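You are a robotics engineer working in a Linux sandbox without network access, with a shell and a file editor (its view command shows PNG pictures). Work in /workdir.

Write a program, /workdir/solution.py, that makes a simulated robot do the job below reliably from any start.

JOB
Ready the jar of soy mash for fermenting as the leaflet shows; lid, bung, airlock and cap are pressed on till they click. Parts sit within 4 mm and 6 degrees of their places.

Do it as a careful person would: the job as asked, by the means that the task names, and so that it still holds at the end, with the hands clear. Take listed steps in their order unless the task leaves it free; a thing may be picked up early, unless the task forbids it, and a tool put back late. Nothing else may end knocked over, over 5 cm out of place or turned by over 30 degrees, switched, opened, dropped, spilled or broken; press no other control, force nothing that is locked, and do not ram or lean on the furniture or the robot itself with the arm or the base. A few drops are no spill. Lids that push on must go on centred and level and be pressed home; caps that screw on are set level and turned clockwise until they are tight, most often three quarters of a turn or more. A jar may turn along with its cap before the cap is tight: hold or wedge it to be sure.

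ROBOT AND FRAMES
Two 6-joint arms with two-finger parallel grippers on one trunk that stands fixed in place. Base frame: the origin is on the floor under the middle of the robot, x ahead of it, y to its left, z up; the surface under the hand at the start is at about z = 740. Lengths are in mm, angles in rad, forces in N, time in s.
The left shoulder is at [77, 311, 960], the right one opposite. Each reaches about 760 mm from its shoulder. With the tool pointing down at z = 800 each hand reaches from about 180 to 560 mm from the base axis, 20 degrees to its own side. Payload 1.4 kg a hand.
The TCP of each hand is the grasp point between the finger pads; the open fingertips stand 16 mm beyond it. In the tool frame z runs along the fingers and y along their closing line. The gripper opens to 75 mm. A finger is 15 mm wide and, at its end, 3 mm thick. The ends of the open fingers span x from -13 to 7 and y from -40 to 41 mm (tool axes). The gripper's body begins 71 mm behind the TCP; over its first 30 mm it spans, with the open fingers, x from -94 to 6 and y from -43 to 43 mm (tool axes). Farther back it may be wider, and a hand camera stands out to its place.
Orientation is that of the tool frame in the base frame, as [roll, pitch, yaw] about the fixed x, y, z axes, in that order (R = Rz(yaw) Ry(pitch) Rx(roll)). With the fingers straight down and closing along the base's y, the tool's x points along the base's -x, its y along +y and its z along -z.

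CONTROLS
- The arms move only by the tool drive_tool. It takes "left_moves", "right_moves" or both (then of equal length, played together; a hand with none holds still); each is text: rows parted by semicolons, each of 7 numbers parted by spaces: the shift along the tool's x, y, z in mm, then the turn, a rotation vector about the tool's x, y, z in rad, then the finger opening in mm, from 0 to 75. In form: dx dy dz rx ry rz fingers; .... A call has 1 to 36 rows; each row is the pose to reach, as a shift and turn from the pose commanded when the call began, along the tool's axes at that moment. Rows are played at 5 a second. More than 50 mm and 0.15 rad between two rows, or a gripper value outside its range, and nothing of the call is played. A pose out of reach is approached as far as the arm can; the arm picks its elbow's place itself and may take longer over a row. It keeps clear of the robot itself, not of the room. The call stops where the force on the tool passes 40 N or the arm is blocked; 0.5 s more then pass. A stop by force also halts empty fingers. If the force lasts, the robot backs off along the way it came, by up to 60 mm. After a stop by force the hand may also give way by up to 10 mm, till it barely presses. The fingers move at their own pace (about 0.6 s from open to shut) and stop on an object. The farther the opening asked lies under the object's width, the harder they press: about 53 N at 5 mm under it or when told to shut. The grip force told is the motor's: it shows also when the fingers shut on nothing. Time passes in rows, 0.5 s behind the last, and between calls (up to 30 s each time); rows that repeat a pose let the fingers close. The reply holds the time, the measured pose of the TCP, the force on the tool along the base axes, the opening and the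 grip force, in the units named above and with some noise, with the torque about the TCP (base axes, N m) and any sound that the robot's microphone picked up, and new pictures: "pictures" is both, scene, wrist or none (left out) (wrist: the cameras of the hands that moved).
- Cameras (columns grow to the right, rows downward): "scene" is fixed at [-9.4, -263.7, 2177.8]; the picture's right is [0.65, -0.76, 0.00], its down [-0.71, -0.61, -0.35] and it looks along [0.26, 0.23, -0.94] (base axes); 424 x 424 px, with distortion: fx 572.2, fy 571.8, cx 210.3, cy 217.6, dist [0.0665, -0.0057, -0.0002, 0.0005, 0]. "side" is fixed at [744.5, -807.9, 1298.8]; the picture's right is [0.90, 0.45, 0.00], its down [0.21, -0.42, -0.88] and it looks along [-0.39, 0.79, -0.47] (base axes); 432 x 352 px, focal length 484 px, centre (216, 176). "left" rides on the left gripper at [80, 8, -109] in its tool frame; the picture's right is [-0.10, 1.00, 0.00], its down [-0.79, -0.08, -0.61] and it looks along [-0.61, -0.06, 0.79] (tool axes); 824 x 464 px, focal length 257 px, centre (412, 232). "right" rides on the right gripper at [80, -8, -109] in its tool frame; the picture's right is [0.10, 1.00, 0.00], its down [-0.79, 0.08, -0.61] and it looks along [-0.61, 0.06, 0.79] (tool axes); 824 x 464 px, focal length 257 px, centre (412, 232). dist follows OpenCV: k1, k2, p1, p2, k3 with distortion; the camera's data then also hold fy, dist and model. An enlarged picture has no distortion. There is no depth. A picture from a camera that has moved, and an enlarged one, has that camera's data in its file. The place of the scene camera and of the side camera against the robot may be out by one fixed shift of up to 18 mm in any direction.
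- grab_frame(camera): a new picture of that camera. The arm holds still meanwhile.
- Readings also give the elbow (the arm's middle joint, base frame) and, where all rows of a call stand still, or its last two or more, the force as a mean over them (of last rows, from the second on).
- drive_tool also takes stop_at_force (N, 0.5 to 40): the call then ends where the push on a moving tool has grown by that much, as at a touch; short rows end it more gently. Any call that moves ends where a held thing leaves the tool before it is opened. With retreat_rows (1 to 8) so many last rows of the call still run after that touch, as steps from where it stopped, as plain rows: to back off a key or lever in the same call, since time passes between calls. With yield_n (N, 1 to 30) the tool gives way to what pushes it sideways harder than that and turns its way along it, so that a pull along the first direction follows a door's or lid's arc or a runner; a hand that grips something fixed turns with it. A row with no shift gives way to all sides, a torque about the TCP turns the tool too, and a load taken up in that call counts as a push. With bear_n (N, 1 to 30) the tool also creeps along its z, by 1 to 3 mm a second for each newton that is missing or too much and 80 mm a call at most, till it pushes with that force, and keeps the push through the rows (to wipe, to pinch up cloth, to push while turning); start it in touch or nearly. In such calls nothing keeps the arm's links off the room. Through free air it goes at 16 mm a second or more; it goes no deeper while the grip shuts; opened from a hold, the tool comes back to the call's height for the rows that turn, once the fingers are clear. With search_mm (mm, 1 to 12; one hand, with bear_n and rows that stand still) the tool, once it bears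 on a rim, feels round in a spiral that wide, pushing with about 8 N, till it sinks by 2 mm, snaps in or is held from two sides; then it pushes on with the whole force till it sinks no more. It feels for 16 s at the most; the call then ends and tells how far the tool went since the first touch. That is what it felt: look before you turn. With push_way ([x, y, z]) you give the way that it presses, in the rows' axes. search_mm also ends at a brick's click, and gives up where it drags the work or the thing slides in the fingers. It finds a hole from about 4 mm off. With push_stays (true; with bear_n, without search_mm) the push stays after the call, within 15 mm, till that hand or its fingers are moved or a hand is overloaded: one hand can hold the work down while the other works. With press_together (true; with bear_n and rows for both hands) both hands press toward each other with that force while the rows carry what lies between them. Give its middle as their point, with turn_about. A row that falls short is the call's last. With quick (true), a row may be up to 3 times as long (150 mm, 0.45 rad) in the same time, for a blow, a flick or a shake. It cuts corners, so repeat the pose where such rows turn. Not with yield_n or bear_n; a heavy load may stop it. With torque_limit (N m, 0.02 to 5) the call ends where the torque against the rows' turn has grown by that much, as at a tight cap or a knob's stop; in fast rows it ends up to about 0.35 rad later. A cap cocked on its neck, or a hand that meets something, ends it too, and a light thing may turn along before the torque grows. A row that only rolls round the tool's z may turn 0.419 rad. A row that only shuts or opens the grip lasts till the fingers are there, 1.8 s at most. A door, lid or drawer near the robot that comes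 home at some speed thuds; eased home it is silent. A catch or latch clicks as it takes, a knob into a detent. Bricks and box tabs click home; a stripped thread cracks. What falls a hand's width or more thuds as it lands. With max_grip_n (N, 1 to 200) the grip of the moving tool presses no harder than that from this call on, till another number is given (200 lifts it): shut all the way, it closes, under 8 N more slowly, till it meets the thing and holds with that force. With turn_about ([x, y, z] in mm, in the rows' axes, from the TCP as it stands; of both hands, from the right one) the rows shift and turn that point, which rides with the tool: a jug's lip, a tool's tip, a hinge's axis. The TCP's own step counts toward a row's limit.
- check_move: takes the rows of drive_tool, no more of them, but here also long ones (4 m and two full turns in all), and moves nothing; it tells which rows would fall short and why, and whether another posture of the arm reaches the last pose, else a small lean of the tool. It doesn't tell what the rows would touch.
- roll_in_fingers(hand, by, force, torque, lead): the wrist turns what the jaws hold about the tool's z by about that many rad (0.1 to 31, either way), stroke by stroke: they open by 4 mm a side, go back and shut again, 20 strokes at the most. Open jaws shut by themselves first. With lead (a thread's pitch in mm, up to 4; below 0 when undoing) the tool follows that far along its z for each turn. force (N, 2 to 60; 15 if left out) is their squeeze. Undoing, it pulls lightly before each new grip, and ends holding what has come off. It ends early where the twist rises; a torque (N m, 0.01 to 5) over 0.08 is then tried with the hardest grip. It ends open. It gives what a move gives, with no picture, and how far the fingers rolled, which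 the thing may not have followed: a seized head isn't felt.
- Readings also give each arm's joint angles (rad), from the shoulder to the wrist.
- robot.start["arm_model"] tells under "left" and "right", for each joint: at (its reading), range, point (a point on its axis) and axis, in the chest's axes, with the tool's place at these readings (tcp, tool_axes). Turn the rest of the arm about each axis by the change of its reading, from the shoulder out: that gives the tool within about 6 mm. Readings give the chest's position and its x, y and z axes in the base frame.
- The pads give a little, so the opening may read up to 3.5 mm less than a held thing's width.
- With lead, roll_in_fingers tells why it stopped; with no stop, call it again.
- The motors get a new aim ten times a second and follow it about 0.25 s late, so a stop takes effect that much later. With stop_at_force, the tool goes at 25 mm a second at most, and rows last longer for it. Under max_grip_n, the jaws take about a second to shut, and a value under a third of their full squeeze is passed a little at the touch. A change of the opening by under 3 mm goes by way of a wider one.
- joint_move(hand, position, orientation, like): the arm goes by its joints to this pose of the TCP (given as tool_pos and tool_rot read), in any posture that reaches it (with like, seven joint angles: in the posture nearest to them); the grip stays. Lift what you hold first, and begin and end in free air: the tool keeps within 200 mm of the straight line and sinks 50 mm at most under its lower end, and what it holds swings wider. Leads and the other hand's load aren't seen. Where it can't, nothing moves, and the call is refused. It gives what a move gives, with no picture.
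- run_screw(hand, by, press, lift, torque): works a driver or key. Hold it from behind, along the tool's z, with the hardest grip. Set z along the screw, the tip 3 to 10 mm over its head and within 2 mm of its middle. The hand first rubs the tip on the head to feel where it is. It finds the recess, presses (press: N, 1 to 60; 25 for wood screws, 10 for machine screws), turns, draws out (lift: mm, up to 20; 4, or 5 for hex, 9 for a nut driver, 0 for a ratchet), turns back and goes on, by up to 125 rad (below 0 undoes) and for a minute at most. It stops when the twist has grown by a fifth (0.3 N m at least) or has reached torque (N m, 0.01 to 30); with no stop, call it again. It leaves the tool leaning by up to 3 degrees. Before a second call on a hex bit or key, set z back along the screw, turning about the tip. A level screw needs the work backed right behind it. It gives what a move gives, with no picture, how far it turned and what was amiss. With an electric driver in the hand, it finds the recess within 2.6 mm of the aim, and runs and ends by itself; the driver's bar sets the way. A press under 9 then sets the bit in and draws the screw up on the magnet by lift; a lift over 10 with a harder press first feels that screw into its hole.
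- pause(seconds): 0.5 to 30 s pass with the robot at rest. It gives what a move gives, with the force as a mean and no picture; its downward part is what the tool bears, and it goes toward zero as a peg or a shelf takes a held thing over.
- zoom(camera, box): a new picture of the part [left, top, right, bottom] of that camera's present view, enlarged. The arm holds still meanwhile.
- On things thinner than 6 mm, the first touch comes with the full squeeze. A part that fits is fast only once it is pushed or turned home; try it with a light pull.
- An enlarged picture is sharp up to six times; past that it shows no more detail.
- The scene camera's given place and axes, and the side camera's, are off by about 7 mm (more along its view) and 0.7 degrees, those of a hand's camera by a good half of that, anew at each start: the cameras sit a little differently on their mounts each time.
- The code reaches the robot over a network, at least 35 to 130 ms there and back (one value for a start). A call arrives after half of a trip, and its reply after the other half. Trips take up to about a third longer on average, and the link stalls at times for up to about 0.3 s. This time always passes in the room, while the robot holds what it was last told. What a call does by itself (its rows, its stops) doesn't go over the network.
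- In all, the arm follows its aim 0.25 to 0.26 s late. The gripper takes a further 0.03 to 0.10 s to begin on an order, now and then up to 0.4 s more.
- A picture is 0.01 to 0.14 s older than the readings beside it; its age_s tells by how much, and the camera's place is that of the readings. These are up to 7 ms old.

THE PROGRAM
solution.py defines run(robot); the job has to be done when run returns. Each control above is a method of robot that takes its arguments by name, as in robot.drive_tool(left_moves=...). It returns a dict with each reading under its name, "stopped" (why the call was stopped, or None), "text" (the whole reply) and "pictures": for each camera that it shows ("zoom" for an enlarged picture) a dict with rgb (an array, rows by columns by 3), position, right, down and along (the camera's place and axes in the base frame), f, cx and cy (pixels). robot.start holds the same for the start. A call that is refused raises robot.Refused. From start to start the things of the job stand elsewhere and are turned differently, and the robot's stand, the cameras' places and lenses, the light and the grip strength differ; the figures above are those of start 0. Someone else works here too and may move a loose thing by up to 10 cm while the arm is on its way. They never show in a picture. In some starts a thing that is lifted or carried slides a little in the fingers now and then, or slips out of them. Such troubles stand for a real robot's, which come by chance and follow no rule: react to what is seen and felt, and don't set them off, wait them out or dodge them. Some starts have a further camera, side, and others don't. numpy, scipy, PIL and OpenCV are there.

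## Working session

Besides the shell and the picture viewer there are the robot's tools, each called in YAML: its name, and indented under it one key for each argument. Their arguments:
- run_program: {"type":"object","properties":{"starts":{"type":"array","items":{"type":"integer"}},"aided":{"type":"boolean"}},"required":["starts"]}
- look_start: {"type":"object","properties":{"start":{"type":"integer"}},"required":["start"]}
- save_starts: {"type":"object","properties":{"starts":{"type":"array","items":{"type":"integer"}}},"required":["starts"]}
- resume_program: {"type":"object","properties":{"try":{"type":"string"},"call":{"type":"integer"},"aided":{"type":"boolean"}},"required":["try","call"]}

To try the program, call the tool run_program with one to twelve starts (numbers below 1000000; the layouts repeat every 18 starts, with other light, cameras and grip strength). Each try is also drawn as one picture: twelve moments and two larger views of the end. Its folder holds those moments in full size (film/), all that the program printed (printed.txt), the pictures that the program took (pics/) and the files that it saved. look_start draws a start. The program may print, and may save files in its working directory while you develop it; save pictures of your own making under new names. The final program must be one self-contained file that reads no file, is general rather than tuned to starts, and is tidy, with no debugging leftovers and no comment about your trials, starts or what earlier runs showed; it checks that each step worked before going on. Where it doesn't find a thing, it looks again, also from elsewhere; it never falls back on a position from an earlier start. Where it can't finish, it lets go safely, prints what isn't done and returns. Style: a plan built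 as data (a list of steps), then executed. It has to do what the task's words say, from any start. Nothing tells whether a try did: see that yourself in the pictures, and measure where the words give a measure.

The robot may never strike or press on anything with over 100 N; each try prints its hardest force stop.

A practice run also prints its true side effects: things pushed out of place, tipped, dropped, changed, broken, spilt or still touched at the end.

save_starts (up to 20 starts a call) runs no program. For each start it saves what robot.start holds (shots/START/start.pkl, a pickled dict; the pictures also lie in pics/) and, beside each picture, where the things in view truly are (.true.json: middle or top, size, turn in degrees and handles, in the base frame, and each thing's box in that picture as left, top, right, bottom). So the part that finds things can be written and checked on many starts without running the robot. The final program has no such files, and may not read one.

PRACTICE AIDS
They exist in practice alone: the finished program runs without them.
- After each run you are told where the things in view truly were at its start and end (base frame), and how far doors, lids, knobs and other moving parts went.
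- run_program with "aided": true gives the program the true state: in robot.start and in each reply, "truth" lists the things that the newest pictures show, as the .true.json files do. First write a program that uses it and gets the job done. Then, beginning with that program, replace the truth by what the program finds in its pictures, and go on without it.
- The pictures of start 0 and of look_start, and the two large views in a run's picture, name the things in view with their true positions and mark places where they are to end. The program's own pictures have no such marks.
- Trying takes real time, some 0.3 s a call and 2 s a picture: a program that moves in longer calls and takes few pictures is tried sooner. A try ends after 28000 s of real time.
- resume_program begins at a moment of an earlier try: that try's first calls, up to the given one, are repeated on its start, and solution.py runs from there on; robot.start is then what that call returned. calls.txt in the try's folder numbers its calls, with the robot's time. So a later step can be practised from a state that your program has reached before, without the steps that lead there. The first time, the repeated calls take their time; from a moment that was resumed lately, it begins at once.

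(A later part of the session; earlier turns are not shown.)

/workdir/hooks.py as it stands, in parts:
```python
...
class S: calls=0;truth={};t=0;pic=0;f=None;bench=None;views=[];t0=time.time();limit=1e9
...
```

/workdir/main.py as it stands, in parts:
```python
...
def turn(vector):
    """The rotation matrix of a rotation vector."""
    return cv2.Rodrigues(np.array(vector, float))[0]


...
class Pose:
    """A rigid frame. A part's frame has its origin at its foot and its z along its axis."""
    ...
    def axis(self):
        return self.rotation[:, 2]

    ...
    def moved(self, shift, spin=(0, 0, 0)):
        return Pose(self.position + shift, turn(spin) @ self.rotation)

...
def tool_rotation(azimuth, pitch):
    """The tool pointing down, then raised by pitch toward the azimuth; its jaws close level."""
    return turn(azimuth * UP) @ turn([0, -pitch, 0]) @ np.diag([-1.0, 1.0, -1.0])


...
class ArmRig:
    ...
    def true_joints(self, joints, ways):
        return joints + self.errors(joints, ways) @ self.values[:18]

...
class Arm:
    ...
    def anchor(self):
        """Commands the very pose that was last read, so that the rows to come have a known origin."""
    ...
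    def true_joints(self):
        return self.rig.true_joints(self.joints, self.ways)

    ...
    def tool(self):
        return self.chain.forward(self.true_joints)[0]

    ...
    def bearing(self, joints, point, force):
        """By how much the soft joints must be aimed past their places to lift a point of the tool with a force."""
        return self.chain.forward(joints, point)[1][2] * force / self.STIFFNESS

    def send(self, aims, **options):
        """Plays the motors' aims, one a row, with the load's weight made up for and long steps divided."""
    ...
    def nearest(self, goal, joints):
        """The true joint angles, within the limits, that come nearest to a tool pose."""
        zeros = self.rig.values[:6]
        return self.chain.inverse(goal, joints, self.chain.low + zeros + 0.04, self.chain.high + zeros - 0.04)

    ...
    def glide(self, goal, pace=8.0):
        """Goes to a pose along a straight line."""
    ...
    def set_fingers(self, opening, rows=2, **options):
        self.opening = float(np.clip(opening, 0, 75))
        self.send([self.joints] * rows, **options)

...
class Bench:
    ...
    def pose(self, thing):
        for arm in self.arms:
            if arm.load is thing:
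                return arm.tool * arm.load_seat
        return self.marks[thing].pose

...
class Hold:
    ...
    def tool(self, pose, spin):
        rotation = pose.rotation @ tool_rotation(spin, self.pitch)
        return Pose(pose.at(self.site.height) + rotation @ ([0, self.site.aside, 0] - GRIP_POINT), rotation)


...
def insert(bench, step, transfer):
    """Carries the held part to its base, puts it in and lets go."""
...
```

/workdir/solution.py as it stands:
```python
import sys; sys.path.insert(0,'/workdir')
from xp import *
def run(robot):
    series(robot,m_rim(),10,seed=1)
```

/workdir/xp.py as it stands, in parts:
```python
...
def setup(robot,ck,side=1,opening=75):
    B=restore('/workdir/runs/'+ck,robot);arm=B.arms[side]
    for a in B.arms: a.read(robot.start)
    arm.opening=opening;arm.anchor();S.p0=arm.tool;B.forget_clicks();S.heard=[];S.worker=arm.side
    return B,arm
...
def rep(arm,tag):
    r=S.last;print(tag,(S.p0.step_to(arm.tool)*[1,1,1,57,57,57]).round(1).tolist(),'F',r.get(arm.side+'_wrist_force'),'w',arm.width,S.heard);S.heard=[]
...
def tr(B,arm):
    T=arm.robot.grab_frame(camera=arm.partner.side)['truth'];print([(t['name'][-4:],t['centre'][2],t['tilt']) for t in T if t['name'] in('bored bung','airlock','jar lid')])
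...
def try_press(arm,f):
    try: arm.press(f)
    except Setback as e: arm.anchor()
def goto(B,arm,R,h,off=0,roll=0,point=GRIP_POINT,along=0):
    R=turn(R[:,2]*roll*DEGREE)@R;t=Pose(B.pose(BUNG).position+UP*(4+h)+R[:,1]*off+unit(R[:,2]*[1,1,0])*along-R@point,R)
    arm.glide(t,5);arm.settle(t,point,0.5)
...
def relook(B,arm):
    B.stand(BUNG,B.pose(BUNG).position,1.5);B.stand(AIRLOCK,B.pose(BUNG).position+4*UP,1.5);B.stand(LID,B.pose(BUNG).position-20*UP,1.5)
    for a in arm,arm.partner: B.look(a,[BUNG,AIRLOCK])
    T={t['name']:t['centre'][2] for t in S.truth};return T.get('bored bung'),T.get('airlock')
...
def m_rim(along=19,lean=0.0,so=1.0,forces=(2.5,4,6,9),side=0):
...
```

```bash
cd /workdir && for d in runs/06[0-9]_* runs/05[0-6]_* runs/04[89]_*; do echo "== $d: $(grep -v '^import\|^from\|^def run' $d/solution.py | tr '\n' ' ' | tr -s ' ' | cut -c1-260)"; cut -c1-420 $d/printed.txt | head -14; done
```

```text
== runs/060_start212: sys.path.insert(0,'/workdir') B,arm=setup(robot,'059_start212/ck7.pkl',opening=48) pinch_trial(B,arm,1.75,[3.5]);tr(B,arm) 
G1.75 ff6.4 [0.0, 0.0, 0.0, 0.0, 0.0, 0.0] F [-0.6, 0.2, -0.9] w 33.9 []
 press3.5 [-0.1, 0.3, -1.4, -0.0, 0.1, -0.1] F [2.1, 1.5, 0.4] w 33.9 ['snap']
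[(' lid', 865.0, 0), ('bung', 881.0, 0), ('lock', 905.0, 0)]
== runs/061_start212: sys.path.insert(0,'/workdir') B,arm=setup(robot,'059_start212/ck7.pkl',opening=48) for G in 1,1.3,1.75,1,3: o=[] for k in range(7): arm.set_fingers(0,1,max_grip_n=G);o.append('%.1f:%.1f/%.1f'%(S.t,arm.width,S.last['right_finger_force'])) print(G,*o);arm.set_fi
1 518.8:33.8/6.6 519.5:33.9/6.1 521.0:33.9/6.3 522.4:33.9/6.0 523.9:33.9/5.3 525.1:33.9/6.0 526.8:33.9/6.5
1.3 530.0:33.8/5.8 530.8:33.9/6.4 531.5:33.9/6.1 532.3:33.9/6.2 533.0:33.9/6.2 533.8:33.9/5.7 534.6:33.9/6.4
1.75 537.3:33.7/6.2 538.0:33.7/6.3 538.8:33.7/5.3 539.5:33.7/6.9 540.3:33.7/6.0 541.2:33.7/6.0 542.0:33.7/6.0
1 544.7:33.6/22.9 545.9:33.9/6.1 546.7:33.9/6.2 548.0:33.9/6.1 548.8:33.9/6.4 549.5:33.9/5.9 550.3:33.9/6.1
3 554.1:33.6/6.9 554.8:33.6/7.2 555.6:33.6/6.7 556.4:33.6/7.6 557.1:33.6/7.0 557.9:33.6/7.3 558.6:33.6/7.8
['time_s: 559.8']
[(' lid', 865.0, 0), ('bung', 881.0, 0), ('lock', 907.0, 0)]
G1 ff5.9 [0.0, 0.0, 0.0, 0.0, 0.0, 0.0] F [0.5, 0.3, 0.3] w 33.6 []
 press2 [0.1, 0.0, 0.0, 0.0, -0.1, -0.0] F [-0.5, -0.6, -0.1] w 33.6 []
 press2.5 [-0.3, 0.5, -0.4, 0.1, -0.2, 0.1] F [-0.4, -0.4, 1.6] w 33.6 []
 press3 [-1.0, 1.3, -0.9, 0.1, -0.2, 0.1] F [-0.3, 0.0, 0.3] w 33.6 ['snap']
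[(' lid', 865.0, 0), ('bung', 881.0, 0), ('lock', 905.0, 0)]
pull3 [-0.2, 0.2, 0.1, 0.0, -0.0, 0.1] F [1.1, 0.2, 0.1] w 33.6 []
pull5 [0.0, -0.1, 0.2, 0.0, -0.0, 0.1] F [3.1, 1.5, -0.6] w 33.6 []
== runs/062_start212: sys.path.insert(0,'/workdir') 
2 0.1/-0.2/h25/3.5 snap; 7.5:pop (883.0, 907.0)
== runs/063_start212: sys.path.insert(0,'/workdir') B,arm=setup(robot,'059_start212/ck7.pkl',opening=48);R=tool_rotation(np.arctan2(*arm.tool.axis[1::-1]),85*DEGREE) pinch_trial(B,arm,1,[3.5,4]) for G,o in (1,0),(1.75,0),(3,0),(1,33.5),(1,33),(1,32): goto(B,arm,R,30);arm.set_finger
G1 ff6.2 [0.0, 0.0, 0.0, 0.0, 0.0, 0.0] F [-0.7, -0.1, -0.9] w 34.0 []
 press3.5 [-0.3, 0.5, -1.0, -0.0, 0.1, -0.0] F [1.9, 1.7, 0.8] w 34.0 ['snap']
1 0 33.7 5.9 2:0.3 3:0.1 4:0.2 5:0.1 6:0.5 7:0.2 8:-15.8
1.75 0 33.7 6.2 2:-0.3 3:-0.3 4:-0.2 5:-0.2 6:-0.2 7:-0.2 8:-9.7
3 0 33.7 5.9 2:-0.1 3:-0.1 4:0.0 5:-0.1 6:0.0 7:-1.3 8:-8.1
1 33.5 34.0 1.8 2:-0.2 3:-2.0 4:-9.3
Traceback (most recent call last):
  File "solution.py", line 8, in run
    goto(B,arm,R,30);arm.set_fingers(o,8,max_grip_n=G);z=arm.tool.position[2];out=[G,o,arm.width,S.last['right_finger_force']]
                     ~~~~~~~~~~~~~~~^^^^^^^^^^^^^^^^^^
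== runs/064_start212: sys.path.insert(0,'/workdir') def sf(arm,o,n,**k): try: arm.set_fingers(o,n,**k);return '' except Setback as e: ff=S.last['right_finger_force'];arm.anchor();return 'STOP' B,arm=setup(robot,'059_start212/ck7.pkl',opening=48);R=tool_rotation(np.arctan2(*arm.tool
200 34.3  34.6 0.2 34.6 0.1 34.6 0.1 
200 34  33.8 1.9 33.8 1.0 33.8 1.5 
200 33.8  34.0 0.5 34.0 0.0 34.0 0.7 
200 33.6  34.3 0.3 34.3 0.2 34.3 0.0 
200 33.4  33.9 4.9 33.9 4.8 33.9 5.3 
200 33.2  34.1 5.7 34.1 5.8 34.1 5.1 
200 33  33.9 6.1 33.9 6.4 33.9 6.4 
1.5 34.3  34.1 0.0 34.1 1.4 34.1 1.4 
1.5 34  34.2 0.3 34.2 0.3 34.2 0.6 
1.5 33.8  33.7 0.1 33.7 0.3 33.7 0.5 
1.5 33.6  34.2 0.3 34.2 0.2 34.2 0.5 
1.5 33.4 STOP 33.5 9.2 33.5 9.3 33.5 9.8 
1.5 33.2 STOP 32.7 56.4 46.9 0.1 34.0 4.8 
1.5 33 STOP 46.8 0.6 33.5 10.4 46.8 0.1 
== runs/065_start212: sys.path.insert(0,'/workdir') B,arm=setup(robot,'059_start212/ck7.pkl',opening=48);R=tool_rotation(np.arctan2(*arm.tool.axis[1::-1]),85*DEGREE) for wide in 37,40,48: for o in 34,33.8,33.7,33.6,33.5,33.4,33.3,33: out=[wide,o] for k in range(6): arm.set_fingers(
37 34 33.6/1.3 33.8/0.2 34.0/0.6 34.0/0.1 33.9/0.2 33.7/0.0 
37 33.8 34.3/0.1 34.2/0.0 34.0/0.1 33.9/0.0 33.8/0.0 34.0/0.0 
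37 33.7 34.2/0.1 34.0/0.0 34.0/0.1 33.8/0.2 33.8/0.1 34.0/0.0 
37 33.6 34.1/0.0 34.1/0.0 34.1/0.0 34.0/0.0 33.8/0.0 33.7/0.1 
37 33.5 34.1/0.1 34.0/0.1 34.0/0.0 34.0/0.0 33.9/0.1 34.2/0.1 
Traceback (most recent call last):
  File "solution.py", line 10, in run
    arm.set_fingers(wide,2);arm.set_fingers(o,5);out+=['%.1f/%.1f'%(arm.width,S.last['right_finger_force'])]
                            ~~~~~~~~~~~~~~~^^^^^
  File "/workdir/hooks.py", line 41, in g
== runs/066_start212: sys.path.insert(0,'/workdir') B,arm=setup(robot,'059_start212/ck7.pkl',opening=48);R=tool_rotation(np.arctan2(*arm.tool.axis[1::-1]),85*DEGREE) def d(os,**k): r=arm.robot.drive_tool(right_moves=';'.join('0 0 0 0 0 0 %.3f'%o for o in os),**k);arm.read(r) return
ramp 33.6 34.6/0.0 34.8/0.0 34.6/0.0 
ramp 33.5 34.8/0.1 34.8/0.0 34.4/0.0 
ramp 33.4 34.1/1.7 33.7/1.4 33.8/1.2 
ramp 33.3 33.9/4.2S 33.8/4.9S 33.9/4.9S 
ramp 33.2 34.1/1.0 34.0/0.1 33.7/0.3 
ramp 33 33.5/6.1S 33.6/6.5 33.8/6.8 
ramp 32.7 33.7/1.1S 33.9/3.7S 34.2/2.8S 
ramp 32.4 33.8/6.6 32.6/57.4 33.9/7.7 
ramp 32 33.6/11.0 33.6/11.0 33.5/11.6 
G 1 48 33.9/5.9 3.1s 47.7 33.6/5.3 3.1s 47.4 33.7/6.2 3.0s 47.1 33.6/6.2 3.0s 46.8 33.7/1.0 3.0s 44 33.9/6.4 3.0s 40 33.9/6.1 2.5s 38 33.7/0.9 2.3s 
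G 2 48 33.5/5.1 3.0s 47.7 33.9/6.3 3.1s 47.4 33.5/6.3 3.2s 47.1 33.7/7.0 3.2s 46.8 33.7/6.8 3.2s 44 33.9/5.3 3.0s 40 33.4/6.4 2.5s 38 33.8/6.8 2.6s 
G 4 48 33.9/7.1 3.1s 47.7 33.9/6.3 3.0s 47.4 33.8/6.8 3.1s 47.1 33.6/5.3 2.9s 46.8 33.8/6.0 3.2s 44 33.8/5.6 2.8s 40 33.7/7.1 2.6s 38 33.6/7.0 2.6s 
['33.7/6.5', '33.7/6.0', '33.7/6.7', '33.7/5.9']
['33.3/22.2', '33.5/6.2', '33.6/6.3', '33.6/6.5', '33.6/5.8']
== runs/067_start212: sys.path.insert(0,'/workdir') B,arm=setup(robot,'059_start212/ck7.pkl',opening=48);R=tool_rotation(np.arctan2(*arm.tool.axis[1::-1]),85*DEGREE) def d(os,**k): r=arm.robot.drive_tool(right_moves=';'.join('0 0 0 0 0 0 %.3f'%o for o in os),**k);arm.read(r) return
before G 1 5.9>6.0 5.6>6.0 6.4>5.8 1.1>0.8 5.3>5.5 1.0>1.5 
before G 1.5 6.1>6.4 6.1>6.4 5.8>6.3 5.5>6.4 5.5>6.2 5.8>5.9 
G 1 35.0:5.7 35.3:5.8 35.6:1.0 35.9:5.0 36.2:5.7 36.5:6.2 36.8:5.7 37.1:5.5 37.4:0.9 37.7:5.7 38.0:6.0 38.3:6.2 38.6:6.6 38.9:6.3 39.2:6.1 39.5:6.1 39.8:0.5 40.1:5.2 40.4:6.0 40.7:6.0 
G 1.2 35.0:6.3 35.3:6.6 35.6:6.0 35.9:6.0 36.2:6.2 36.5:6.4 36.8:5.4 37.1:5.7 37.4:1.8 37.7:6.0 38.0:6.3 38.3:0.5 38.6:5.8 38.9:5.9 39.2:6.3 39.5:6.1 39.8:1.3 40.1:6.0 40.4:5.9 40.7:6.3 
G 1.5 35.0:6.0 35.3:5.9 35.6:6.0 35.9:6.3 36.2:6.3 36.5:3.0 36.8:6.0 37.1:5.9 37.4:6.0 37.7:6.1 38.0:6.0 38.3:6.3 38.6:6.0 38.9:5.3 39.2:6.3 39.5:6.1 39.8:5.9 40.1:6.3 40.4:6.2 40.7:6.5 
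[(' lid', 865.0, 0), ('bung', 881.0, 0), ('lock', 907.0, 0)]
== runs/068_start212: sys.path.insert(0,'/workdir') B,arm=setup(robot,'059_start212/ck7.pkl',opening=48);R=tool_rotation(np.arctan2(*arm.tool.axis[1::-1]),85*DEGREE) if not make_popped(B,arm,R): return goto(B,arm,R,27);arm.set_fingers(0,6,max_grip_n=25);S.p0=arm.tool for f in 5,9,1
pop try snap 7.5:pop (883.0, 907.0)
A5 [-0.4, 0.4, -1.1, -0.1, 0.2, 0.0] F [-0.7, -0.6, -1.0] w 33.4 []
A9 [-0.5, 0.7, -1.3, -0.1, 0.1, 0.0] F [-0.6, -1.2, 0.2] w 33.4 []
A13 [-0.2, 0.3, -1.3, 0.0, 0.1, -0.0] F [-0.1, 0.0, 0.4] w 33.4 []
(881.0, 905.0) 
before [0.1, -0.1, 0.4, 0.0, -0.1, 0.2] F [0.1, -0.5, -0.6] w 0.0 []
B2/0 [0.3, -0.2, 0.8, 0.1, -0.2, 0.2] F [0.0, 0.1, -0.2] w 0.0 []
B3/2 [-0.2, -0.2, -1.5, -0.1, 0.1, 0.2] F [-0.8, 0.2, 0.5] w 0.0 []
B4/3.5 [-0.1, 0.2, -1.7, -0.0, 0.1, 0.2] F [0.5, 0.1, 0.5] w 0.0 []
B4/5 [-0.1, 0.2, -1.7, -0.0, 0.1, 0.2] F [0.7, -0.2, -0.5] w 0.0 []
[(' lid', 865.0, 0), ('bung', 881.0, 0), ('lock', 905.0, 0)]
== runs/069_start212: sys.path.insert(0,'/workdir') B,arm=setup(robot,'059_start212/ck7.pkl',opening=48);R=tool_rotation(np.arctan2(*arm.tool.axis[1::-1]),85*DEGREE) if not make_popped(B,arm,R): return way=unit(R[:,2]*[1,1,0]);lid=B.pose(BUNG).position*[1,1,0]+UP*(B.pose(BUNG).posi
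pop try snap 8.2:pop (881.0, 907.0)
pop try snap 8.2:pop, popthud (883.0, 757.0)
before [-0.7, -0.4, -2.2, 0.7, -1.0, 0.5] F [0.3, -0.4, 1.9] w 0.0 []
B3/0 [-0.6, 1.1, 1.2, 1.1, -1.6, 0.5] F [-1.1, -1.4, -0.6] w 0.0 []
 [('jar lid', 865.0, 0), ('ed bung', 883.0, 0), ('airlock', 757.0, 90)]
B3.5/2 [-1.6, 1.2, -3.2, 0.8, -1.1, 0.7] F [-2.3, -1.8, 3.4] w 0.0 []
 [('jar lid', 865.0, 0), ('ed bung', 883.0, 0), ('airlock', 757.0, 90)]
B4/3.5 [-1.9, 1.0, -3.8, 0.7, -1.1, 0.6] F [-1.5, -1.6, 3.3] w 0.0 []
 [('jar lid', 865.0, 0), ('ed bung', 883.0, 0), ('airlock', 757.0, 90)]
B4.5/5 [-2.2, 1.1, -4.8, 0.7, -1.0, 0.8] F [-2.1, -2.5, 5.6] w 0.0 []
 [('jar lid', 865.0, 0), ('ed bung', 883.0, 0), ('airlock', 757.0, 90)]
B4.5/7 [-2.0, 0.8, -5.6, 0.5, -0.9, 0.8] F [-2.7, -2.2, 6.6] w 0.0 []
 [('jar lid', 865.0, 0), ('ed bung', 883.0, 0), ('airlock', 757.0, 90)]
[(' lid', 865.0, 0), ('bung', 883.0, 0), ('lock', 757.0, 90)]
== runs/050_start189: os.environ['OMP_NUM_THREADS']='1' sys.path.insert(0,'/workdir') B,arm=setup(robot,'047_start189/ck7.pkl') def see(tag): B.look(arm,[LID]);truth(tag+(' ZOOMSOUND' if 'heard' in S.last['text'] else '')) def out_in(): grab_airlock(B,arm);low=arm.tool;see('gripped
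over [-0.2, 0.0, -2.0, -0.1, 0.2, 0.1] F [3.7, 3.0, 1.5] w 0.2 []
dip [-0.0, -0.3, -3.8, -0.2, 0.4, 0.1] F [-2.8, -2.5, 0.3] w 0.2 []
press4 [0.4, -0.3, -3.9, -0.2, 0.2, 0.0] F [2.3, 1.7, 1.3] w 0.2 ['snap']
up [0.9, -1.5, 31.8, -0.1, 0.1, -0.1] F [0.6, 2.4, 1.7] w 74.8 []
airlock pressed [('jar lid', 865.0, 0), ('ed bung', 881.0, 0), ('airlock', 905.0, 0)]
grip [0.0, 0.0, 0.0, 0.0, 0.0, 0.0] F [-0.4, -0.1, 0.7] w 32.9 []
gripped [('jar lid', 865.0, 0), ('ed bung', 881.0, 0), ('airlock', 905.0, 0)]
lifted [-0.6, 0.0, 4.5, -0.2, 0.2, 0.0] F [-0.7, 0.1, 0.2] w 32.7 ['pop']
lifted [('jar lid', 865.0, 0), ('ed bung', 886.0, 0), ('airlock', 910.0, 0)]
released [-1.0, -0.6, 46.9, -0.0, 0.1, 0.0] F [0.7, -0.3, -0.2] w 74.6 []
released [('jar lid', 865.0, 0), ('ed bung', 883.0, 0), ('airlock', 907.0, 0)]
over [0.5, 0.1, -1.0, 0.1, 0.0, 0.1] F [2.1, 1.8, 0.5] w 0.0 []
dip [0.3, 0.4, -4.1, -0.0, 0.2, 0.1] F [-4.2, -3.0, -0.1] w 0.0 []
press7 [0.6, 0.5, -4.7, -0.0, 0.2, 0.0] F [-3.1, -2.9, -2.0] w 0.0 []
== runs/051_start189: os.environ['OMP_NUM_THREADS']='1' sys.path.insert(0,'/workdir') B,arm=setup(robot,'047_start189/ck7.pkl') centre_press(B,arm,forces=(4,6));out_in(B,arm) centre_press(B,arm,forces=(7,));see(B,arm,'home') print('calls',S.calls) R=tool_rotation(36*DEGREE,90*DEGRE
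over [-0.4, -0.1, -1.4, -0.0, 0.4, 0.2] F [1.6, 0.4, 0.0] w 0.2 []
dip [-0.3, -0.3, -4.0, -0.1, 0.6, 0.2] F [-4.5, -1.9, 0.4] w 0.2 []
press4 [0.3, -0.5, -4.8, -0.2, 0.6, 0.1] F [0.0, -0.7, 0.6] w 0.2 ['snap, pop']
up [0.9, -1.4, 29.1, -0.3, 0.8, 0.1] F [-5.1, -4.0, -1.9] w 74.9 []
grip [0.0, 0.0, 0.0, 0.0, 0.0, 0.0] F [-1.2, 0.2, -0.3] w 32.6 []
lifted [-1.3, -0.5, 9.2, -0.3, 0.4, 0.1] F [-0.3, -0.7, -1.0] w 32.6 []
released [-1.5, -0.4, 51.8, -0.2, 0.2, 0.1] F [-2.2, -2.5, -1.7] w 74.6 []
over [-0.3, -0.5, 0.4, 0.3, -0.0, 0.1] F [-3.9, -2.6, -1.6] w 0.0 []
dip [-0.2, -0.6, -4.5, 0.0, 0.3, 0.2] F [-5.0, -4.4, 0.4] w 0.0 []
press7 [0.6, -2.1, -2.6, -0.0, 0.2, -0.1] F [0.1, -0.1, -0.3] w 0.0 []
up [-0.2, -1.9, 33.2, -0.1, 0.2, 0.1] F [0.1, -0.8, -0.9] w 75.3 []
home [('jar lid', 865.0, 0), ('ed bung', 881.0, 0), ('airlock', 905.0, 0)]
calls 340
[('bung', [-0.1, -0.3, 19.3]), ('airlock', [-0.3, -0.4, 21.5]), ('lid', [0.0, 0.0, 0.0])]
== runs/052_start189: os.environ['OMP_NUM_THREADS']='1' sys.path.insert(0,'/workdir') B,arm=setup(robot,'047_start189/ck7.pkl') hover(B,arm,h=4);q0=arm.joints.copy() rate=-arm.chain.forward(arm.true_joints,FINGERTIP)[1][2]@arm.SHOULDER q0+=arm.SHOULDER*(arm.tool.position[2]-S.p0.po
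over [-0.1, 0.3, 2.4, 0.1, 0.2, 0.1] F [-1.2, -1.3, -0.2] w 0.2 []
tap2 [-0.0, 0.3, 0.3, -0.1, 0.4, 0.2] F [3.5, 1.9, 0.4] w 0.2 []
    up 0.2
tap3.5 [0.7, -0.3, 0.3, 0.0, 0.3, 0.2] F [1.8, 2.1, -0.9] w 0.2 []
    up -1.0
tap5 [0.8, -0.4, -0.8, -0.1, 0.5, 0.2] F [-1.9, -1.6, -0.4] w 0.2 []
    up -1.2
tap6.5 [-0.4, -0.5, -0.2, -0.3, 0.6, 0.1] F [0.3, -0.4, -0.2] w 0.2 []
    up 0.2
tap8 [0.1, 0.0, -0.6, -0.3, 0.5, 0.1] F [0.5, 0.0, -0.4] w 0.2 []
    up -0.8
tap10 [-0.3, -0.4, -1.0, -0.3, 0.6, 0.1] F [-1.8, -2.8, -1.6] w 0.2 []
    up -0.3
tap12 [0.5, 1.1, -1.0, -0.2, 0.5, 0.1] F [-3.4, -3.7, -1.6] w 0.2 []
== runs/053_start189: os.environ['OMP_NUM_THREADS']='1' sys.path.insert(0,'/workdir') B,arm=setup(robot,'047_start189/ck7.pkl') grab_airlock(B,arm,1.5,h=38);G=1.5;print(S.last['right_finger_force']) for f in 1.5,2,2.5,3,3.5,4,4.5,5,6,7: z=arm.tool.position[2] try: arm.press(f) exce
grip [0.0, 0.0, 0.0, 0.0, 0.0, 0.0] F [1.2, 0.3, 0.3] w 33.7 []
2.6
G1.5 press1.5 [-0.3, 0.9, -0.2, 0.0, 0.0, 0.1] F [3.3, 3.5, 0.8] w 33.4 []
G1.5 press2 [0.0, 0.9, -0.5, 0.0, -0.1, 0.1] F [0.9, 1.2, -0.6] w 33.4 []
G1.5 press2.5 [-0.1, 0.7, -1.7, -0.1, -0.0, 0.1] F [-3.2, -2.2, 0.2] w 33.4 ['snap']
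open [0.1, 0.5, -1.7, -0.1, -0.0, 0.1] F [-2.3, -1.7, -0.6] w 50.8 []
end [('jar lid', 865.0, 0), ('ed bung', 881.0, 0), ('airlock', 905.0, 0)]
== runs/054_start189: os.environ['OMP_NUM_THREADS']='1' sys.path.insert(0,'/workdir') def after(B,arm): for f in 4,5,6,7,8,10: arm.press(f);rep(arm,'press%g'%f) if arm.tool.position[2]<S.p0.position[2]-6: break 
grip [0.0, 0.0, 0.0, 0.0, 0.0, 0.0] F [2.6, 2.5, 0.4] w 33.2 []
2.9
G1.5 press2 [-0.1, 0.4, -0.4, -0.1, -0.0, -0.1] F [-0.1, -0.1, 1.4] w 33.3 []
G1.5 press2.5 [-0.3, 0.2, 0.0, -0.1, -0.0, -0.1] F [2.0, 1.8, 0.0] w 33.3 []
G1.5 press3 [-0.9, 0.9, -2.0, -0.2, 0.2, -0.0] F [-0.7, 0.3, 1.4] w 33.3 ['snap, pop']
press4 [-1.0, 1.5, -3.0, -0.2, 0.2, 0.1] F [-2.5, -1.2, 0.0] w 33.3 []
press5 [-1.9, 0.2, -8.2, -0.7, 0.8, 0.2] F [-2.3, -1.4, -1.0] w 33.3 []
open [-1.7, -0.6, -8.5, -0.7, 0.8, 0.1] F [1.5, 1.1, 0.4] w 50.4 []
== runs/055_start189: os.environ['OMP_NUM_THREADS']='1' sys.path.insert(0,'/workdir') def after(B,arm): B.look(arm.partner,[AIRLOCK]);wrench_ramp(arm,np.r_[arm.tool.rotation[:,1],0,0,0],(2,3,4,5,6)) 
at [-0.4, -0.3, -1.5, -0.1, 0.3, -0.1] F [0.9, -0.7, -0.8] w 48.0 []
grip [-0.2, -0.5, -1.4, -0.1, 0.4, -0.1] F [0.3, 0.0, 0.5] w 34.8 []
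G1.5 press2.5 [-0.3, -0.4, -1.6, -0.0, 0.3, -0.2] F [0.5, 0.4, 0.4] w 33.6 []
G1.5 press3.5 [0.0, -0.6, -2.4, -0.1, 0.4, -0.1] F [1.6, 1.3, 0.7] w 33.6 ['snap']
W2 [-1.7, 1.9, -2.4, -0.0, 0.4, 0.3] F [1.4, -1.8, -0.3] w 33.6 []
W3 [-1.8, 2.4, -2.3, 0.0, 0.4, 0.4] F [1.7, -2.8, -0.6] w 33.6 []
W4 [-2.3, 3.0, -2.2, 0.0, 0.4, 0.5] F [2.6, -2.1, -1.3] w 33.6 []
W5 [-3.3, 4.8, -1.8, 0.1, 0.4, 1.0] F [2.6, -2.3, -0.9] w 33.6 []
W6 [-12.2, 16.6, -1.9, 0.2, 0.4, 4.0] F [3.0, -2.3, -0.4] w 33.6 []
open [-8.5, 11.4, -2.6, 0.0, 0.4, 3.0] F [-0.1, -0.8, 0.3] w 49.5 []
== runs/056_start183: os.environ['OMP_NUM_THREADS']='1' sys.path.insert(0,'/workdir') B=Bench(robot);out=[] for arm in B.arms: pics=[] for pose in arm.lookouts: arm.travel([arm.chain.solve(pose)]) tips=arm.tool.outward(np.vstack([Fingers(arm.width).section(side,0) for side in (1,-1
== runs/056_start184: os.environ['OMP_NUM_THREADS']='1' sys.path.insert(0,'/workdir') B=Bench(robot);out=[] for arm in B.arms: pics=[] for pose in arm.lookouts: arm.travel([arm.chain.solve(pose)]) tips=arm.tool.outward(np.vstack([Fingers(arm.width).section(side,0) for side in (1,-1
== runs/056_start190: os.environ['OMP_NUM_THREADS']='1' sys.path.insert(0,'/workdir') B=Bench(robot);out=[] for arm in B.arms: pics=[] for pose in arm.lookouts: arm.travel([arm.chain.solve(pose)]) tips=arm.tool.outward(np.vstack([Fingers(arm.width).section(side,0) for side in (1,-1
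== runs/056_start191: os.environ['OMP_NUM_THREADS']='1' sys.path.insert(0,'/workdir') B=Bench(robot);out=[] for arm in B.arms: pics=[] for pose in arm.lookouts: arm.travel([arm.chain.solve(pose)]) tips=arm.tool.outward(np.vstack([Fingers(arm.width).section(side,0) for side in (1,-1
== runs/048_start189: os.environ['OMP_NUM_THREADS']='1' sys.path.insert(0,'/workdir') def truth(tag): print(tag,[(t['name'][-7:],t['centre'],t['tilt']) for t in S.truth if t['name'] in('bored bung','airlock','jar lid')]) B,arm=setup(robot,'047_start189/ck7.pkl') B.look(arm,[AIRLOCK
popped [('jar lid', [563.0, 50.0, 865.0], 0), ('ed bung', [563.0, 50.0, 881.0], 0), ('airlock', [562.0, 50.0, 907.0], 0)]
over [-0.4, 0.3, -1.0, 0.0, 0.3, 0.2] F [-0.8, -1.6, -0.2] w 0.1 []
dip [0.4, -1.0, -4.0, -0.1, 0.4, 0.0] F [0.7, 1.1, 2.0] w 0.1 []
press6 [0.9, -0.6, -4.9, -0.1, 0.3, -0.1] F [-0.9, -0.3, -0.2] w 0.1 ['snap']
up [0.9, -0.9, 30.4, -0.2, 0.5, 0.0] F [-3.0, -1.3, -1.2] w 74.8 []
pressed [('jar lid', [563.0, 50.0, 865.0], 0), ('ed bung', [563.0, 50.0, 881.0], 0), ('airlock', [563.0, 50.0, 905.0], 0)]
grip [0.0, 0.0, 0.0, 0.0, 0.0, 0.0] F [-1.0, -1.9, -0.6] w 32.4 ['pop']
lifted [-0.6, -0.7, 23.1, -0.1, 0.1, -0.0] F [0.0, 0.4, -0.1] w 32.4 []
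lifted [('jar lid', [563.0, 50.0, 865.0], 0), ('ed bung', [562.0, 49.0, 905.0], 0), ('airlock', [562.0, 50.0, 929.0], 0)]
back [0.1, 1.1, 5.6, -0.8, 1.1, -0.0] F [-1.1, -2.5, -1.1] w 32.4 []
back [('jar lid', [563.0, 50.0, 865.0], 0), ('ed bung', [562.0, 50.0, 887.0], 1), ('airlock', [563.0, 50.0, 911.0], 1)]
released [('jar lid', [563.0, 50.0, 865.0], 0), ('ed bung', [562.0, 50.0, 883.0], 0), ('airlock', [562.0, 50.0, 907.0], 0)]
over [0.0, 0.1, 0.8, 0.0, -0.1, 0.1] F [-1.0, -0.3, -0.2] w 0.1 []
dip [-0.3, -0.8, -4.3, -0.2, 0.2, 0.1] F [-2.1, -1.9, 0.6] w 0.1 []
== runs/049_start189: os.environ['OMP_NUM_THREADS']='1' sys.path.insert(0,'/workdir') B,arm=setup(robot,'047_start189/ck7.pkl') B.look(arm,[AIRLOCK,BUNG]);truth('pressed') grab_airlock(B,arm);low=arm.tool arm.glide(low.moved(22*UP),4);rep(arm,'lifted');B.look(arm,[LID]);truth('lift
pressed [('jar lid', 865.0, 0), ('ed bung', 757.0, 90), ('airlock', 757.0, 90)]
grip [0.0, 0.0, 0.0, 0.0, 0.0, 0.0] F [4.0, 3.3, 1.9] w 0.0 []
lifted [-1.5, -1.7, 19.2, 0.2, -0.5, 0.2] F [1.3, 1.0, 0.1] w 0.0 []
lifted [('jar lid', 865.0, 0), ('ed bung', 757.0, 90), ('airlock', 757.0, 90)]
```

```bash
cd /workdir && for d in runs/03[89]_* runs/04[0-46]_*; do echo "== $d"; grep -v '^import\|^from\|^def run\|^os\.\|^sys\.' $d/solution.py | cut -c1-220 | head -16; cut -c1-160 $d/printed.txt | head -30; done | head -220; tail -12 runs/051_start189/printed.txt; tail -12 runs/051_start189/solution.py
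```

```text
== runs/038_start190
    B,arm=setup(robot,'037_start190/ck7.pkl')
    grab_airlock(B,arm)
    axis=arm.tool.rotation[:,1]
    wrench_ramp(arm,np.r_[0,0,0,axis*1000],[0.1,0.2,0.3,0.4,0.5,0.6,0.8])
    arm.load,arm.load_seat=AIRLOCK,arm.tool.inverse()*B.pose(AIRLOCK)
    print(arm.comes_loose());arm.glide(arm.tool.moved(14*UP),4);rep(arm,'up')
    B.marks[AIRLOCK]=Landmark(B.pose(AIRLOCK))
    seen(B,arm,[AIRLOCK,BUNG])
grip [0.0, 0.0, 0.0, 0.0, 0.0, 0.0] F [0.3, -0.3, 0.9] w 32.6 []
W0.1 [-0.4, 0.8, 0.5, 0.1, -0.1, 0.1] F [3.5, 2.3, 0.0] w 32.6 []
W0.2 [-0.8, 0.0, -0.4, -0.0, 0.0, 0.1] F [1.0, 1.9, 1.6] w 32.6 []
W0.3 [-0.9, 0.2, -1.2, -0.1, 0.0, 0.2] F [-0.1, 0.0, 2.5] w 32.5 []
W0.4 [-0.7, -0.3, -1.3, -0.1, 0.1, 0.1] F [1.1, 1.0, 3.2] w 32.5 []
W0.5 [-0.6, -0.5, -1.3, -0.2, 0.1, 0.0] F [0.5, 0.3, 3.1] w 32.5 []
W0.6 [-0.9, -0.4, -1.2, -0.3, 0.3, 0.0] F [-2.3, -1.7, 1.4] w 32.5 []
W0.8 [-0.6, -1.2, -1.7, -0.3, 0.3, -0.1] F [0.0, -0.8, 2.5] w 32.5 []
True
up [-0.2, -0.8, 23.2, -0.3, 0.5, -0.0] F [0.9, 0.9, -1.2] w 32.5 []
Traceback (most recent call last):
  File "solution.py", line 13, in run
    seen(B,arm,[AIRLOCK,BUNG])
    ~~~~^^^^^^^^^^^^^^^^^^^^^^
  File "/workdir/xp.py", line 31, in seen
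    for a in B.arms: B.look(a,things)
                     ~~~~~~^^^^^^^^^^
  File "/workdir/hooks.py", line 41, in g
    r=f(*a,**k)
  File "/workdir/main.py", line 1432, in look
    doubt = max(self.calibration.uncertainty(frame, self.marks[thing]).diagonal()[:3].max() for thing in wanted) ** 0.5
            ~~~^^^^^^^^^^^^^^^^^^^^^^^^^^^^^^^^^^^^^^^^^^^^^^^^^^^^^^^^^^^^^^^^^^^^^^^^^^^^^^^^^^^^^^^^^^^^^^^^^
  File "/workdir/main.py", line 1432, in <genexpr>
    doubt = max(self.calibration.uncertainty(frame, self.marks[thing]).diagonal()[:3].max() for thing in wanted) ** 0.5
                ~~~~~~~~~~~~~~~~~~~~~~~~~~~~^^^^^^^^^^^^^^^^^^^^^^^^^^
  File "/workdir/main.py", line 779, in uncertainty
== runs/039_start190
    B,arm=setup(robot,'037_start190/ck7.pkl')
    centre_press(B,arm)
    grab_airlock(B,arm,n=12)
    wrench_ramp(arm,np.r_[0,0,1,0,0,0],[2,4,6,8,10,12,14,17])
    arm.load,arm.load_seat=AIRLOCK,arm.tool.inverse()*B.pose(AIRLOCK)
    print(arm.comes_loose());arm.glide(arm.tool.moved(14*UP),4);rep(arm,'up')
over [-0.3, -0.3, -0.1, -0.1, 0.1, -0.0] F [0.2, 1.4, 0.0] w 0.2 []
dip [0.4, -0.3, -2.8, -0.2, 0.3, -0.1] F [-6.5, -5.0, 0.0] w 0.2 []
press4 [0.2, -0.6, -3.4, -0.2, 0.4, 0.0] F [-1.3, -0.8, 0.0] w 0.2 ['snap']
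up [1.2, -1.1, 32.3, -0.2, 0.2, -0.2] F [-0.7, -0.8, -1.1] w 74.9 []
grip [0.0, 0.0, 0.0, 0.0, 0.0, 0.0] F [1.6, 0.6, 0.9] w 33.9 []
W2 [1.5, -0.1, 3.2, 0.3, -0.4, -0.1] F [-1.7, -1.1, -2.8] w 33.2 ['pop']
True
up [0.1, -0.2, 32.3, -0.1, 0.1, 0.1] F [-0.2, -0.4, 0.2] w 33.2 []
== runs/040_start190
    B,arm=setup(robot,'037_start190/ck7.pkl')
    B.marks[AIRLOCK]=Landmark(B.pose(AIRLOCK).moved(UP),.5,1,.01);B.done.pop()
    main.press_home(B,arm,PLAN[6]);rep(arm,'end')
end [-5.9, -6.4, -11.1, 27.4, -35.9, 0.1] F [0.4, 0.1, 1.2] w 74.8 ['snap, pop']
== runs/041_start190
    k=int(open('/tmp/counter').read());open('/tmp/counter','w').write(str(k+1));rng=np.random.default_rng(k)
    B,arm=setup(robot,'037_start190/ck7.pkl')
    off=np.r_[rng.normal(0,1,2),0];print(k,off)
    top=B.pose(AIRLOCK).at(57)+off;over=arm.tool.moved(top+3*UP-arm.tool.outward(FINGERTIP))
    arm.set_fingers(0);arm.glide(over.moved(18*UP));arm.settle(over.moved(15*UP),FINGERTIP,1.5);arm.glide(over,4);arm.settle(over,FINGERTIP,0.6);S.p0=over
    arm.dip(arm.tool.outward(FINGERTIP)[2]-top[2]+1);rep(arm,'dip')
    for f in (2.5,4,6,9,12,16):
        arm.press(f,SHOULDER);p='pop' in str(S.heard);rep(arm,'press%g'%f)
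        if p: break
0 [ 0.1 -0.1  0. ]
dip [0.6, 0.3, -2.8, -0.3, 0.5, -0.0] F [-4.0, -3.6, -0.9] w 0.0 []
press2.5 [0.7, 0.1, -3.4, -0.3, 0.6, -0.0] F [-2.6, -0.5, -1.4] w 0.0 ['snap']
press4 [1.2, -0.2, -3.6, -0.2, 0.6, -0.0] F [0.2, 0.7, 0.8] w 0.0 []
press6 [0.7, 0.3, -3.5, -0.2, 0.6, 0.1] F [0.6, 0.7, 0.8] w 0.0 []
press9 [1.6, -0.1, -3.6, -0.3, 0.6, -0.0] F [-4.3, -3.0, -1.2] w 0.0 []
press12 [1.5, 0.8, -3.6, -0.4, 0.7, 0.0] F [-2.0, -1.5, -1.0] w 0.0 []
press16 [1.5, -0.5, -3.2, -0.2, 0.6, -0.1] F [-2.7, -1.1, -1.0] w 0.0 []
== runs/042_start190
    k=int(open('/tmp/counter').read());open('/tmp/counter','w').write(str(k+1));rng=np.random.default_rng(k)
    B,arm=setup(robot,'037_start190/ck7.pkl')
    off=np.r_[rng.normal(0,1,2),0];print(k,off)
    top=B.pose(AIRLOCK).at(57)+off;over=arm.tool.moved(top+3*UP-arm.tool.outward(FINGERTIP))
    arm.set_fingers(0);arm.glide(over.moved(18*UP));arm.settle(over.moved(15*UP),FINGERTIP,1.5);arm.glide(over,4);arm.settle(over,FINGERTIP,0.6);S.p0=over
    arm.dip(arm.tool.outward(FINGERTIP)[2]-top[2]+1);rep(arm,'dip')
    for f in (2.5,4,6,9,12,16):
        arm.press(f,SHOULDER);p='pop' in str(S.heard);rep(arm,'press%g'%f)
        if p: break
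1 [0.3 0.8 0. ]
dip [0.1, -0.5, -2.7, -0.2, 0.4, 0.1] F [-1.7, -0.7, 0.4] w 0.0 []
press2.5 [0.9, -0.8, -1.9, -0.0, 0.2, -0.0] F [2.4, 2.6, 0.1] w 0.0 []
press4 [1.1, -1.5, -3.2, -0.0, 0.3, -0.1] F [-1.1, -1.3, -0.6] w 0.0 ['snap']
press6 [1.4, -0.9, -3.3, -0.1, 0.4, -0.1] F [-2.8, -0.7, -1.6] w 0.0 []
press9 [1.4, -1.0, -3.5, -0.1, 0.4, -0.1] F [-0.4, 0.4, 0.7] w 0.0 []
press12 [0.6, 0.2, -3.3, -0.1, 0.5, 0.0] F [0.1, 0.2, -0.2] w 0.0 []
press16 [1.0, 0.1, -3.1, -0.2, 0.6, -0.0] F [-0.6, -0.9, -0.1] w 0.0 []
== runs/043_start190
    k=int(open('/tmp/counter').read());open('/tmp/counter','w').write(str(k+1));rng=np.random.default_rng(k)
    B,arm=setup(robot,'037_start190/ck7.pkl')
    off=np.r_[rng.normal(0,1,2),0];print(k,off)
    top=B.pose(AIRLOCK).at(57)+off;over=arm.tool.moved(top+3*UP-arm.tool.outward(FINGERTIP))
    arm.set_fingers(0);arm.glide(over.moved(18*UP));arm.settle(over.moved(15*UP),FINGERTIP,1.5);arm.glide(over,4);arm.settle(over,FINGERTIP,0.6);S.p0=over
    arm.dip(arm.tool.outward(FINGERTIP)[2]-top[2]+1);rep(arm,'dip')
    for f in (2.5,4,6,9,12,16):
        arm.press(f,SHOULDER);p='pop' in str(S.heard);rep(arm,'press%g'%f)
        if p: break
2 [ 0.2 -0.5  0. ]
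dip [0.3, 0.3, -3.0, -0.1, 0.1, -0.1] F [-2.6, -2.5, -0.5] w 0.0 ['snap']
press2.5 [1.2, -0.5, -3.3, -0.1, 0.1, -0.2] F [1.4, -0.1, 2.1] w 0.0 []
press4 [1.1, -0.5, -3.2, -0.1, 0.2, -0.1] F [3.1, 1.5, 1.6] w 0.0 []
press6 [1.6, -0.0, -3.5, -0.1, 0.3, -0.1] F [-0.7, -0.3, -0.1] w 0.0 []
press9 [1.5, 0.2, -3.6, -0.0, 0.3, -0.1] F [-0.2, -0.2, 1.3] w 0.0 []
press12 [0.8, 1.3, -3.3, -0.1, 0.4, -0.0] F [-0.2, -0.1, 0.7] w 0.0 []
press16 [1.0, 1.8, -2.1, -0.0, 0.3, 0.1] F [-3.3, -2.8, -0.6] w 0.0 []
== runs/044_start183
    b=Bench(Tap(robot));prepare(b);T=robot.start['truth'];full=dict(b.marks)
    for arm in b.arms:
        for lookout in arm.lookouts:
            b.marks=dict(full);b.move(b.other(arm),b.other(arm).parking);b.move(arm,lookout)
            b.marks={t:m for t,m in full.items() if t in (JAR,SLEEVE)}
            t0=time.process_time();c0=S.calls
            try:
                survey=Survey(take_overview(b.robot,arm.side,arm.rig,arm.posture));survey.view.screens.append((Fingers(arm.width),arm.tool));b.search(survey)
            except Exception: say(traceback.format_exc())
            say('cpu %.0f calls %d'%(time.process_time()-t0,S.calls-c0));S.truth=T
            for t,m in b.marks.items():
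                if t in NAME and t is not JAR: say('   ',t.name[-8:],truth_err(t,m.pose))
== runs/044_start190
    b=Bench(Tap(robot));prepare(b);T=robot.start['truth'];full=dict(b.marks)
    for arm in b.arms:
        for lookout in arm.lookouts:
            b.marks=dict(full);b.move(b.other(arm),b.other(arm).parking);b.move(arm,lookout)
            b.marks={t:m for t,m in full.items() if t in (JAR,SLEEVE)}
            t0=time.process_time();c0=S.calls
            try:
                survey=Survey(take_overview(b.robot,arm.side,arm.rig,arm.posture));survey.view.screens.append((Fingers(arm.width),arm.tool));b.search(survey)
            except Exception: say(traceback.format_exc())
            say('cpu %.0f calls %d'%(time.process_time()-t0,S.calls-c0));S.truth=T
            for t,m in b.marks.items():
                if t in NAME and t is not JAR: say('   ',t.name[-8:],truth_err(t,m.pose))
== runs/046_start183
    b=Bench(Tap(robot));prepare(b);l,r=b.arms
    b.move(r,Pose([400,-130,900],tool_rotation(0,10*DEGREE)))
    eye=np.array([380,200,990.]);R=tool_rotation(-88*DEGREE,58*DEGREE)
    b.move(l,Pose(eye-R@l.rig.seat.position,R))
    ims=[]
    for o in 75,40:
        r.set_fingers(o)
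        f=b.frame(l);pts=r.tool.outward(hand_cloud(o));v=b.photograph(l,zoom_box(f,pts[hand_cloud(o)[:,2]>-140],15));img=cv2.resize(v.rgb,None,fx=1.5,fy=1.5,interpolation=cv2.INTER_CUBIC)
        for p in v.project(pts)[0]*1.5: cv2.circle(img,tuple(int(x) for x in p),1,(255,0,255),-1)
        for p in v.project(r.tool.outward([[-94,o/2,-48],[-94,-o/2,-48]]))[0]*1.5: cv2.circle(img,tuple(int(x) for x in p),3,(0,255,0),-1)
        ims.append(img[::-1,::-1])
    cv2.imwrite('/tmp/a.png',cv2.cvtColor(np.vstack(ims),cv2.COLOR_RGB2BGR))
    cv2.imwrite('hand.png',cv2.cvtColor(np.vstack(ims),cv2.COLOR_RGB2BGR))
pinch [-1.3, -1.8, 0.2, -0.3, 0.3, 0.4] F [0.0, 1.0, -1.1] w 0.2 []
press5 [-1.3, -2.0, 0.1, -0.4, 0.2, 0.3] F [0.0, -0.3, 0.1] w 0.2 []
press10 [-1.1, -2.5, -0.3, -0.4, 0.0, 0.4] F [0.3, -0.3, 0.5] w 0.2 []
open [-0.9, -2.6, -0.5, -0.4, 0.0, 0.3] F [-0.7, 0.0, -0.1] w 45.8 []
after [('jar lid', 865.0, 0), ('ed bung', 757.0, 90), ('airlock', 757.0, 90)]
at0.7 [-2.2, -1.8, 0.7, -0.4, 0.0, 0.8] F [0.2, -0.7, -0.3] w 45.8 []
pinch [-2.1, -2.0, 1.0, -0.3, -0.0, 0.8] F [0.4, 0.4, 0.4] w 0.3 []
press5 [-1.5, -2.4, 0.4, -0.3, -0.1, 0.7] F [0.1, -0.7, 0.8] w 0.3 []
press10 [-1.9, -1.9, 0.5, -0.3, -0.2, 0.8] F [0.0, 0.0, -0.6] w 0.3 []
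open [-2.2, -1.8, 1.0, -0.3, -0.3, 0.8] F [0.7, -0.4, 0.0] w 46.1 []
after [('jar lid', 865.0, 0), ('ed bung', 757.0, 90), ('airlock', 757.0, 90)]
back [-34.1, -24.5, 5.9, -0.1, 0.4, 0.1] F [-0.5, -0.7, -0.2] w 46.1 []
        S.p0=tool(9,h)
        for k in range(8):
            t,J=arm.chain.forward(arm.true_joints,FINGERTIP);miss=S.p0.outward(FINGERTIP)-t.outward(FINGERTIP)
            if abs(miss[2])<0.4 and abs(miss@R[:,1])<0.6: break
            step=np.zeros(6);step[3:5]=np.linalg.lstsq(J[:3,3:5],miss,rcond=None)[0];step*=abs(step)>1.2e-3;arm.kick(arm.joints+step,step)
        rep(arm,'at%g'%h);arm.set_fingers(0);rep(arm,'pinch');B.look(arm.partner,[BUNG])
        for f in 5,10:
            arm.press(f);rep(arm,'press%g'%f)
            if B.clicked: break
        arm.set_fingers(46);rep(arm,'open');see(B,arm,'after')
        if B.clicked: break
    arm.glide(tool(50,10));rep(arm,'back')
```

```bash
cd /workdir; cat >> xp.py <<'EOF'
def popped_state(robot):
    B,arm=setup(robot,'059_start212/ck7.pkl',opening=48);R=tool_rotation(np.arctan2(*arm.tool.axis[1::-1]),85*DEGREE)
    print(m_rim()(B,arm,R,np.random.default_rng(1)),relook(B,arm));return B,arm,R
EOF
cat > solution.py <<'EOF'
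import sys; sys.path.insert(0,'/workdir')
from xp import *
def run(robot):
    B,arm,R=popped_state(robot)
    goto(B,arm,R,36);arm.set_fingers(0,4,max_grip_n=200);try_press(arm,5);S.p0=t0=arm.tool;rep(arm,'grip')
    pivot=B.pose(LID).at(26);j0=arm.joints.copy();tj=arm.true_joints.copy()
    for a in 3,5,7,9,11,13,15:
        Q=turn(R[:,2]*a*DEGREE);g=Pose(pivot+Q@(t0.position-pivot),Q@t0.rotation)
        aim=j0+arm.nearest(g,tj)-tj+arm.bearing(tj,GRIP_POINT,-3)
        try: arm.send([aim]*3)
        except Setback as e: print(e);arm.anchor()
        hit='pop' in str(S.heard);rep(arm,'roll%d'%a)
        if hit: break
    tr(B,arm)
    arm.glide(t0,3);arm.glide(t0.moved(16*UP),4);rep(arm,'up');tr(B,arm)
EOF

```

```text
(no output)
```

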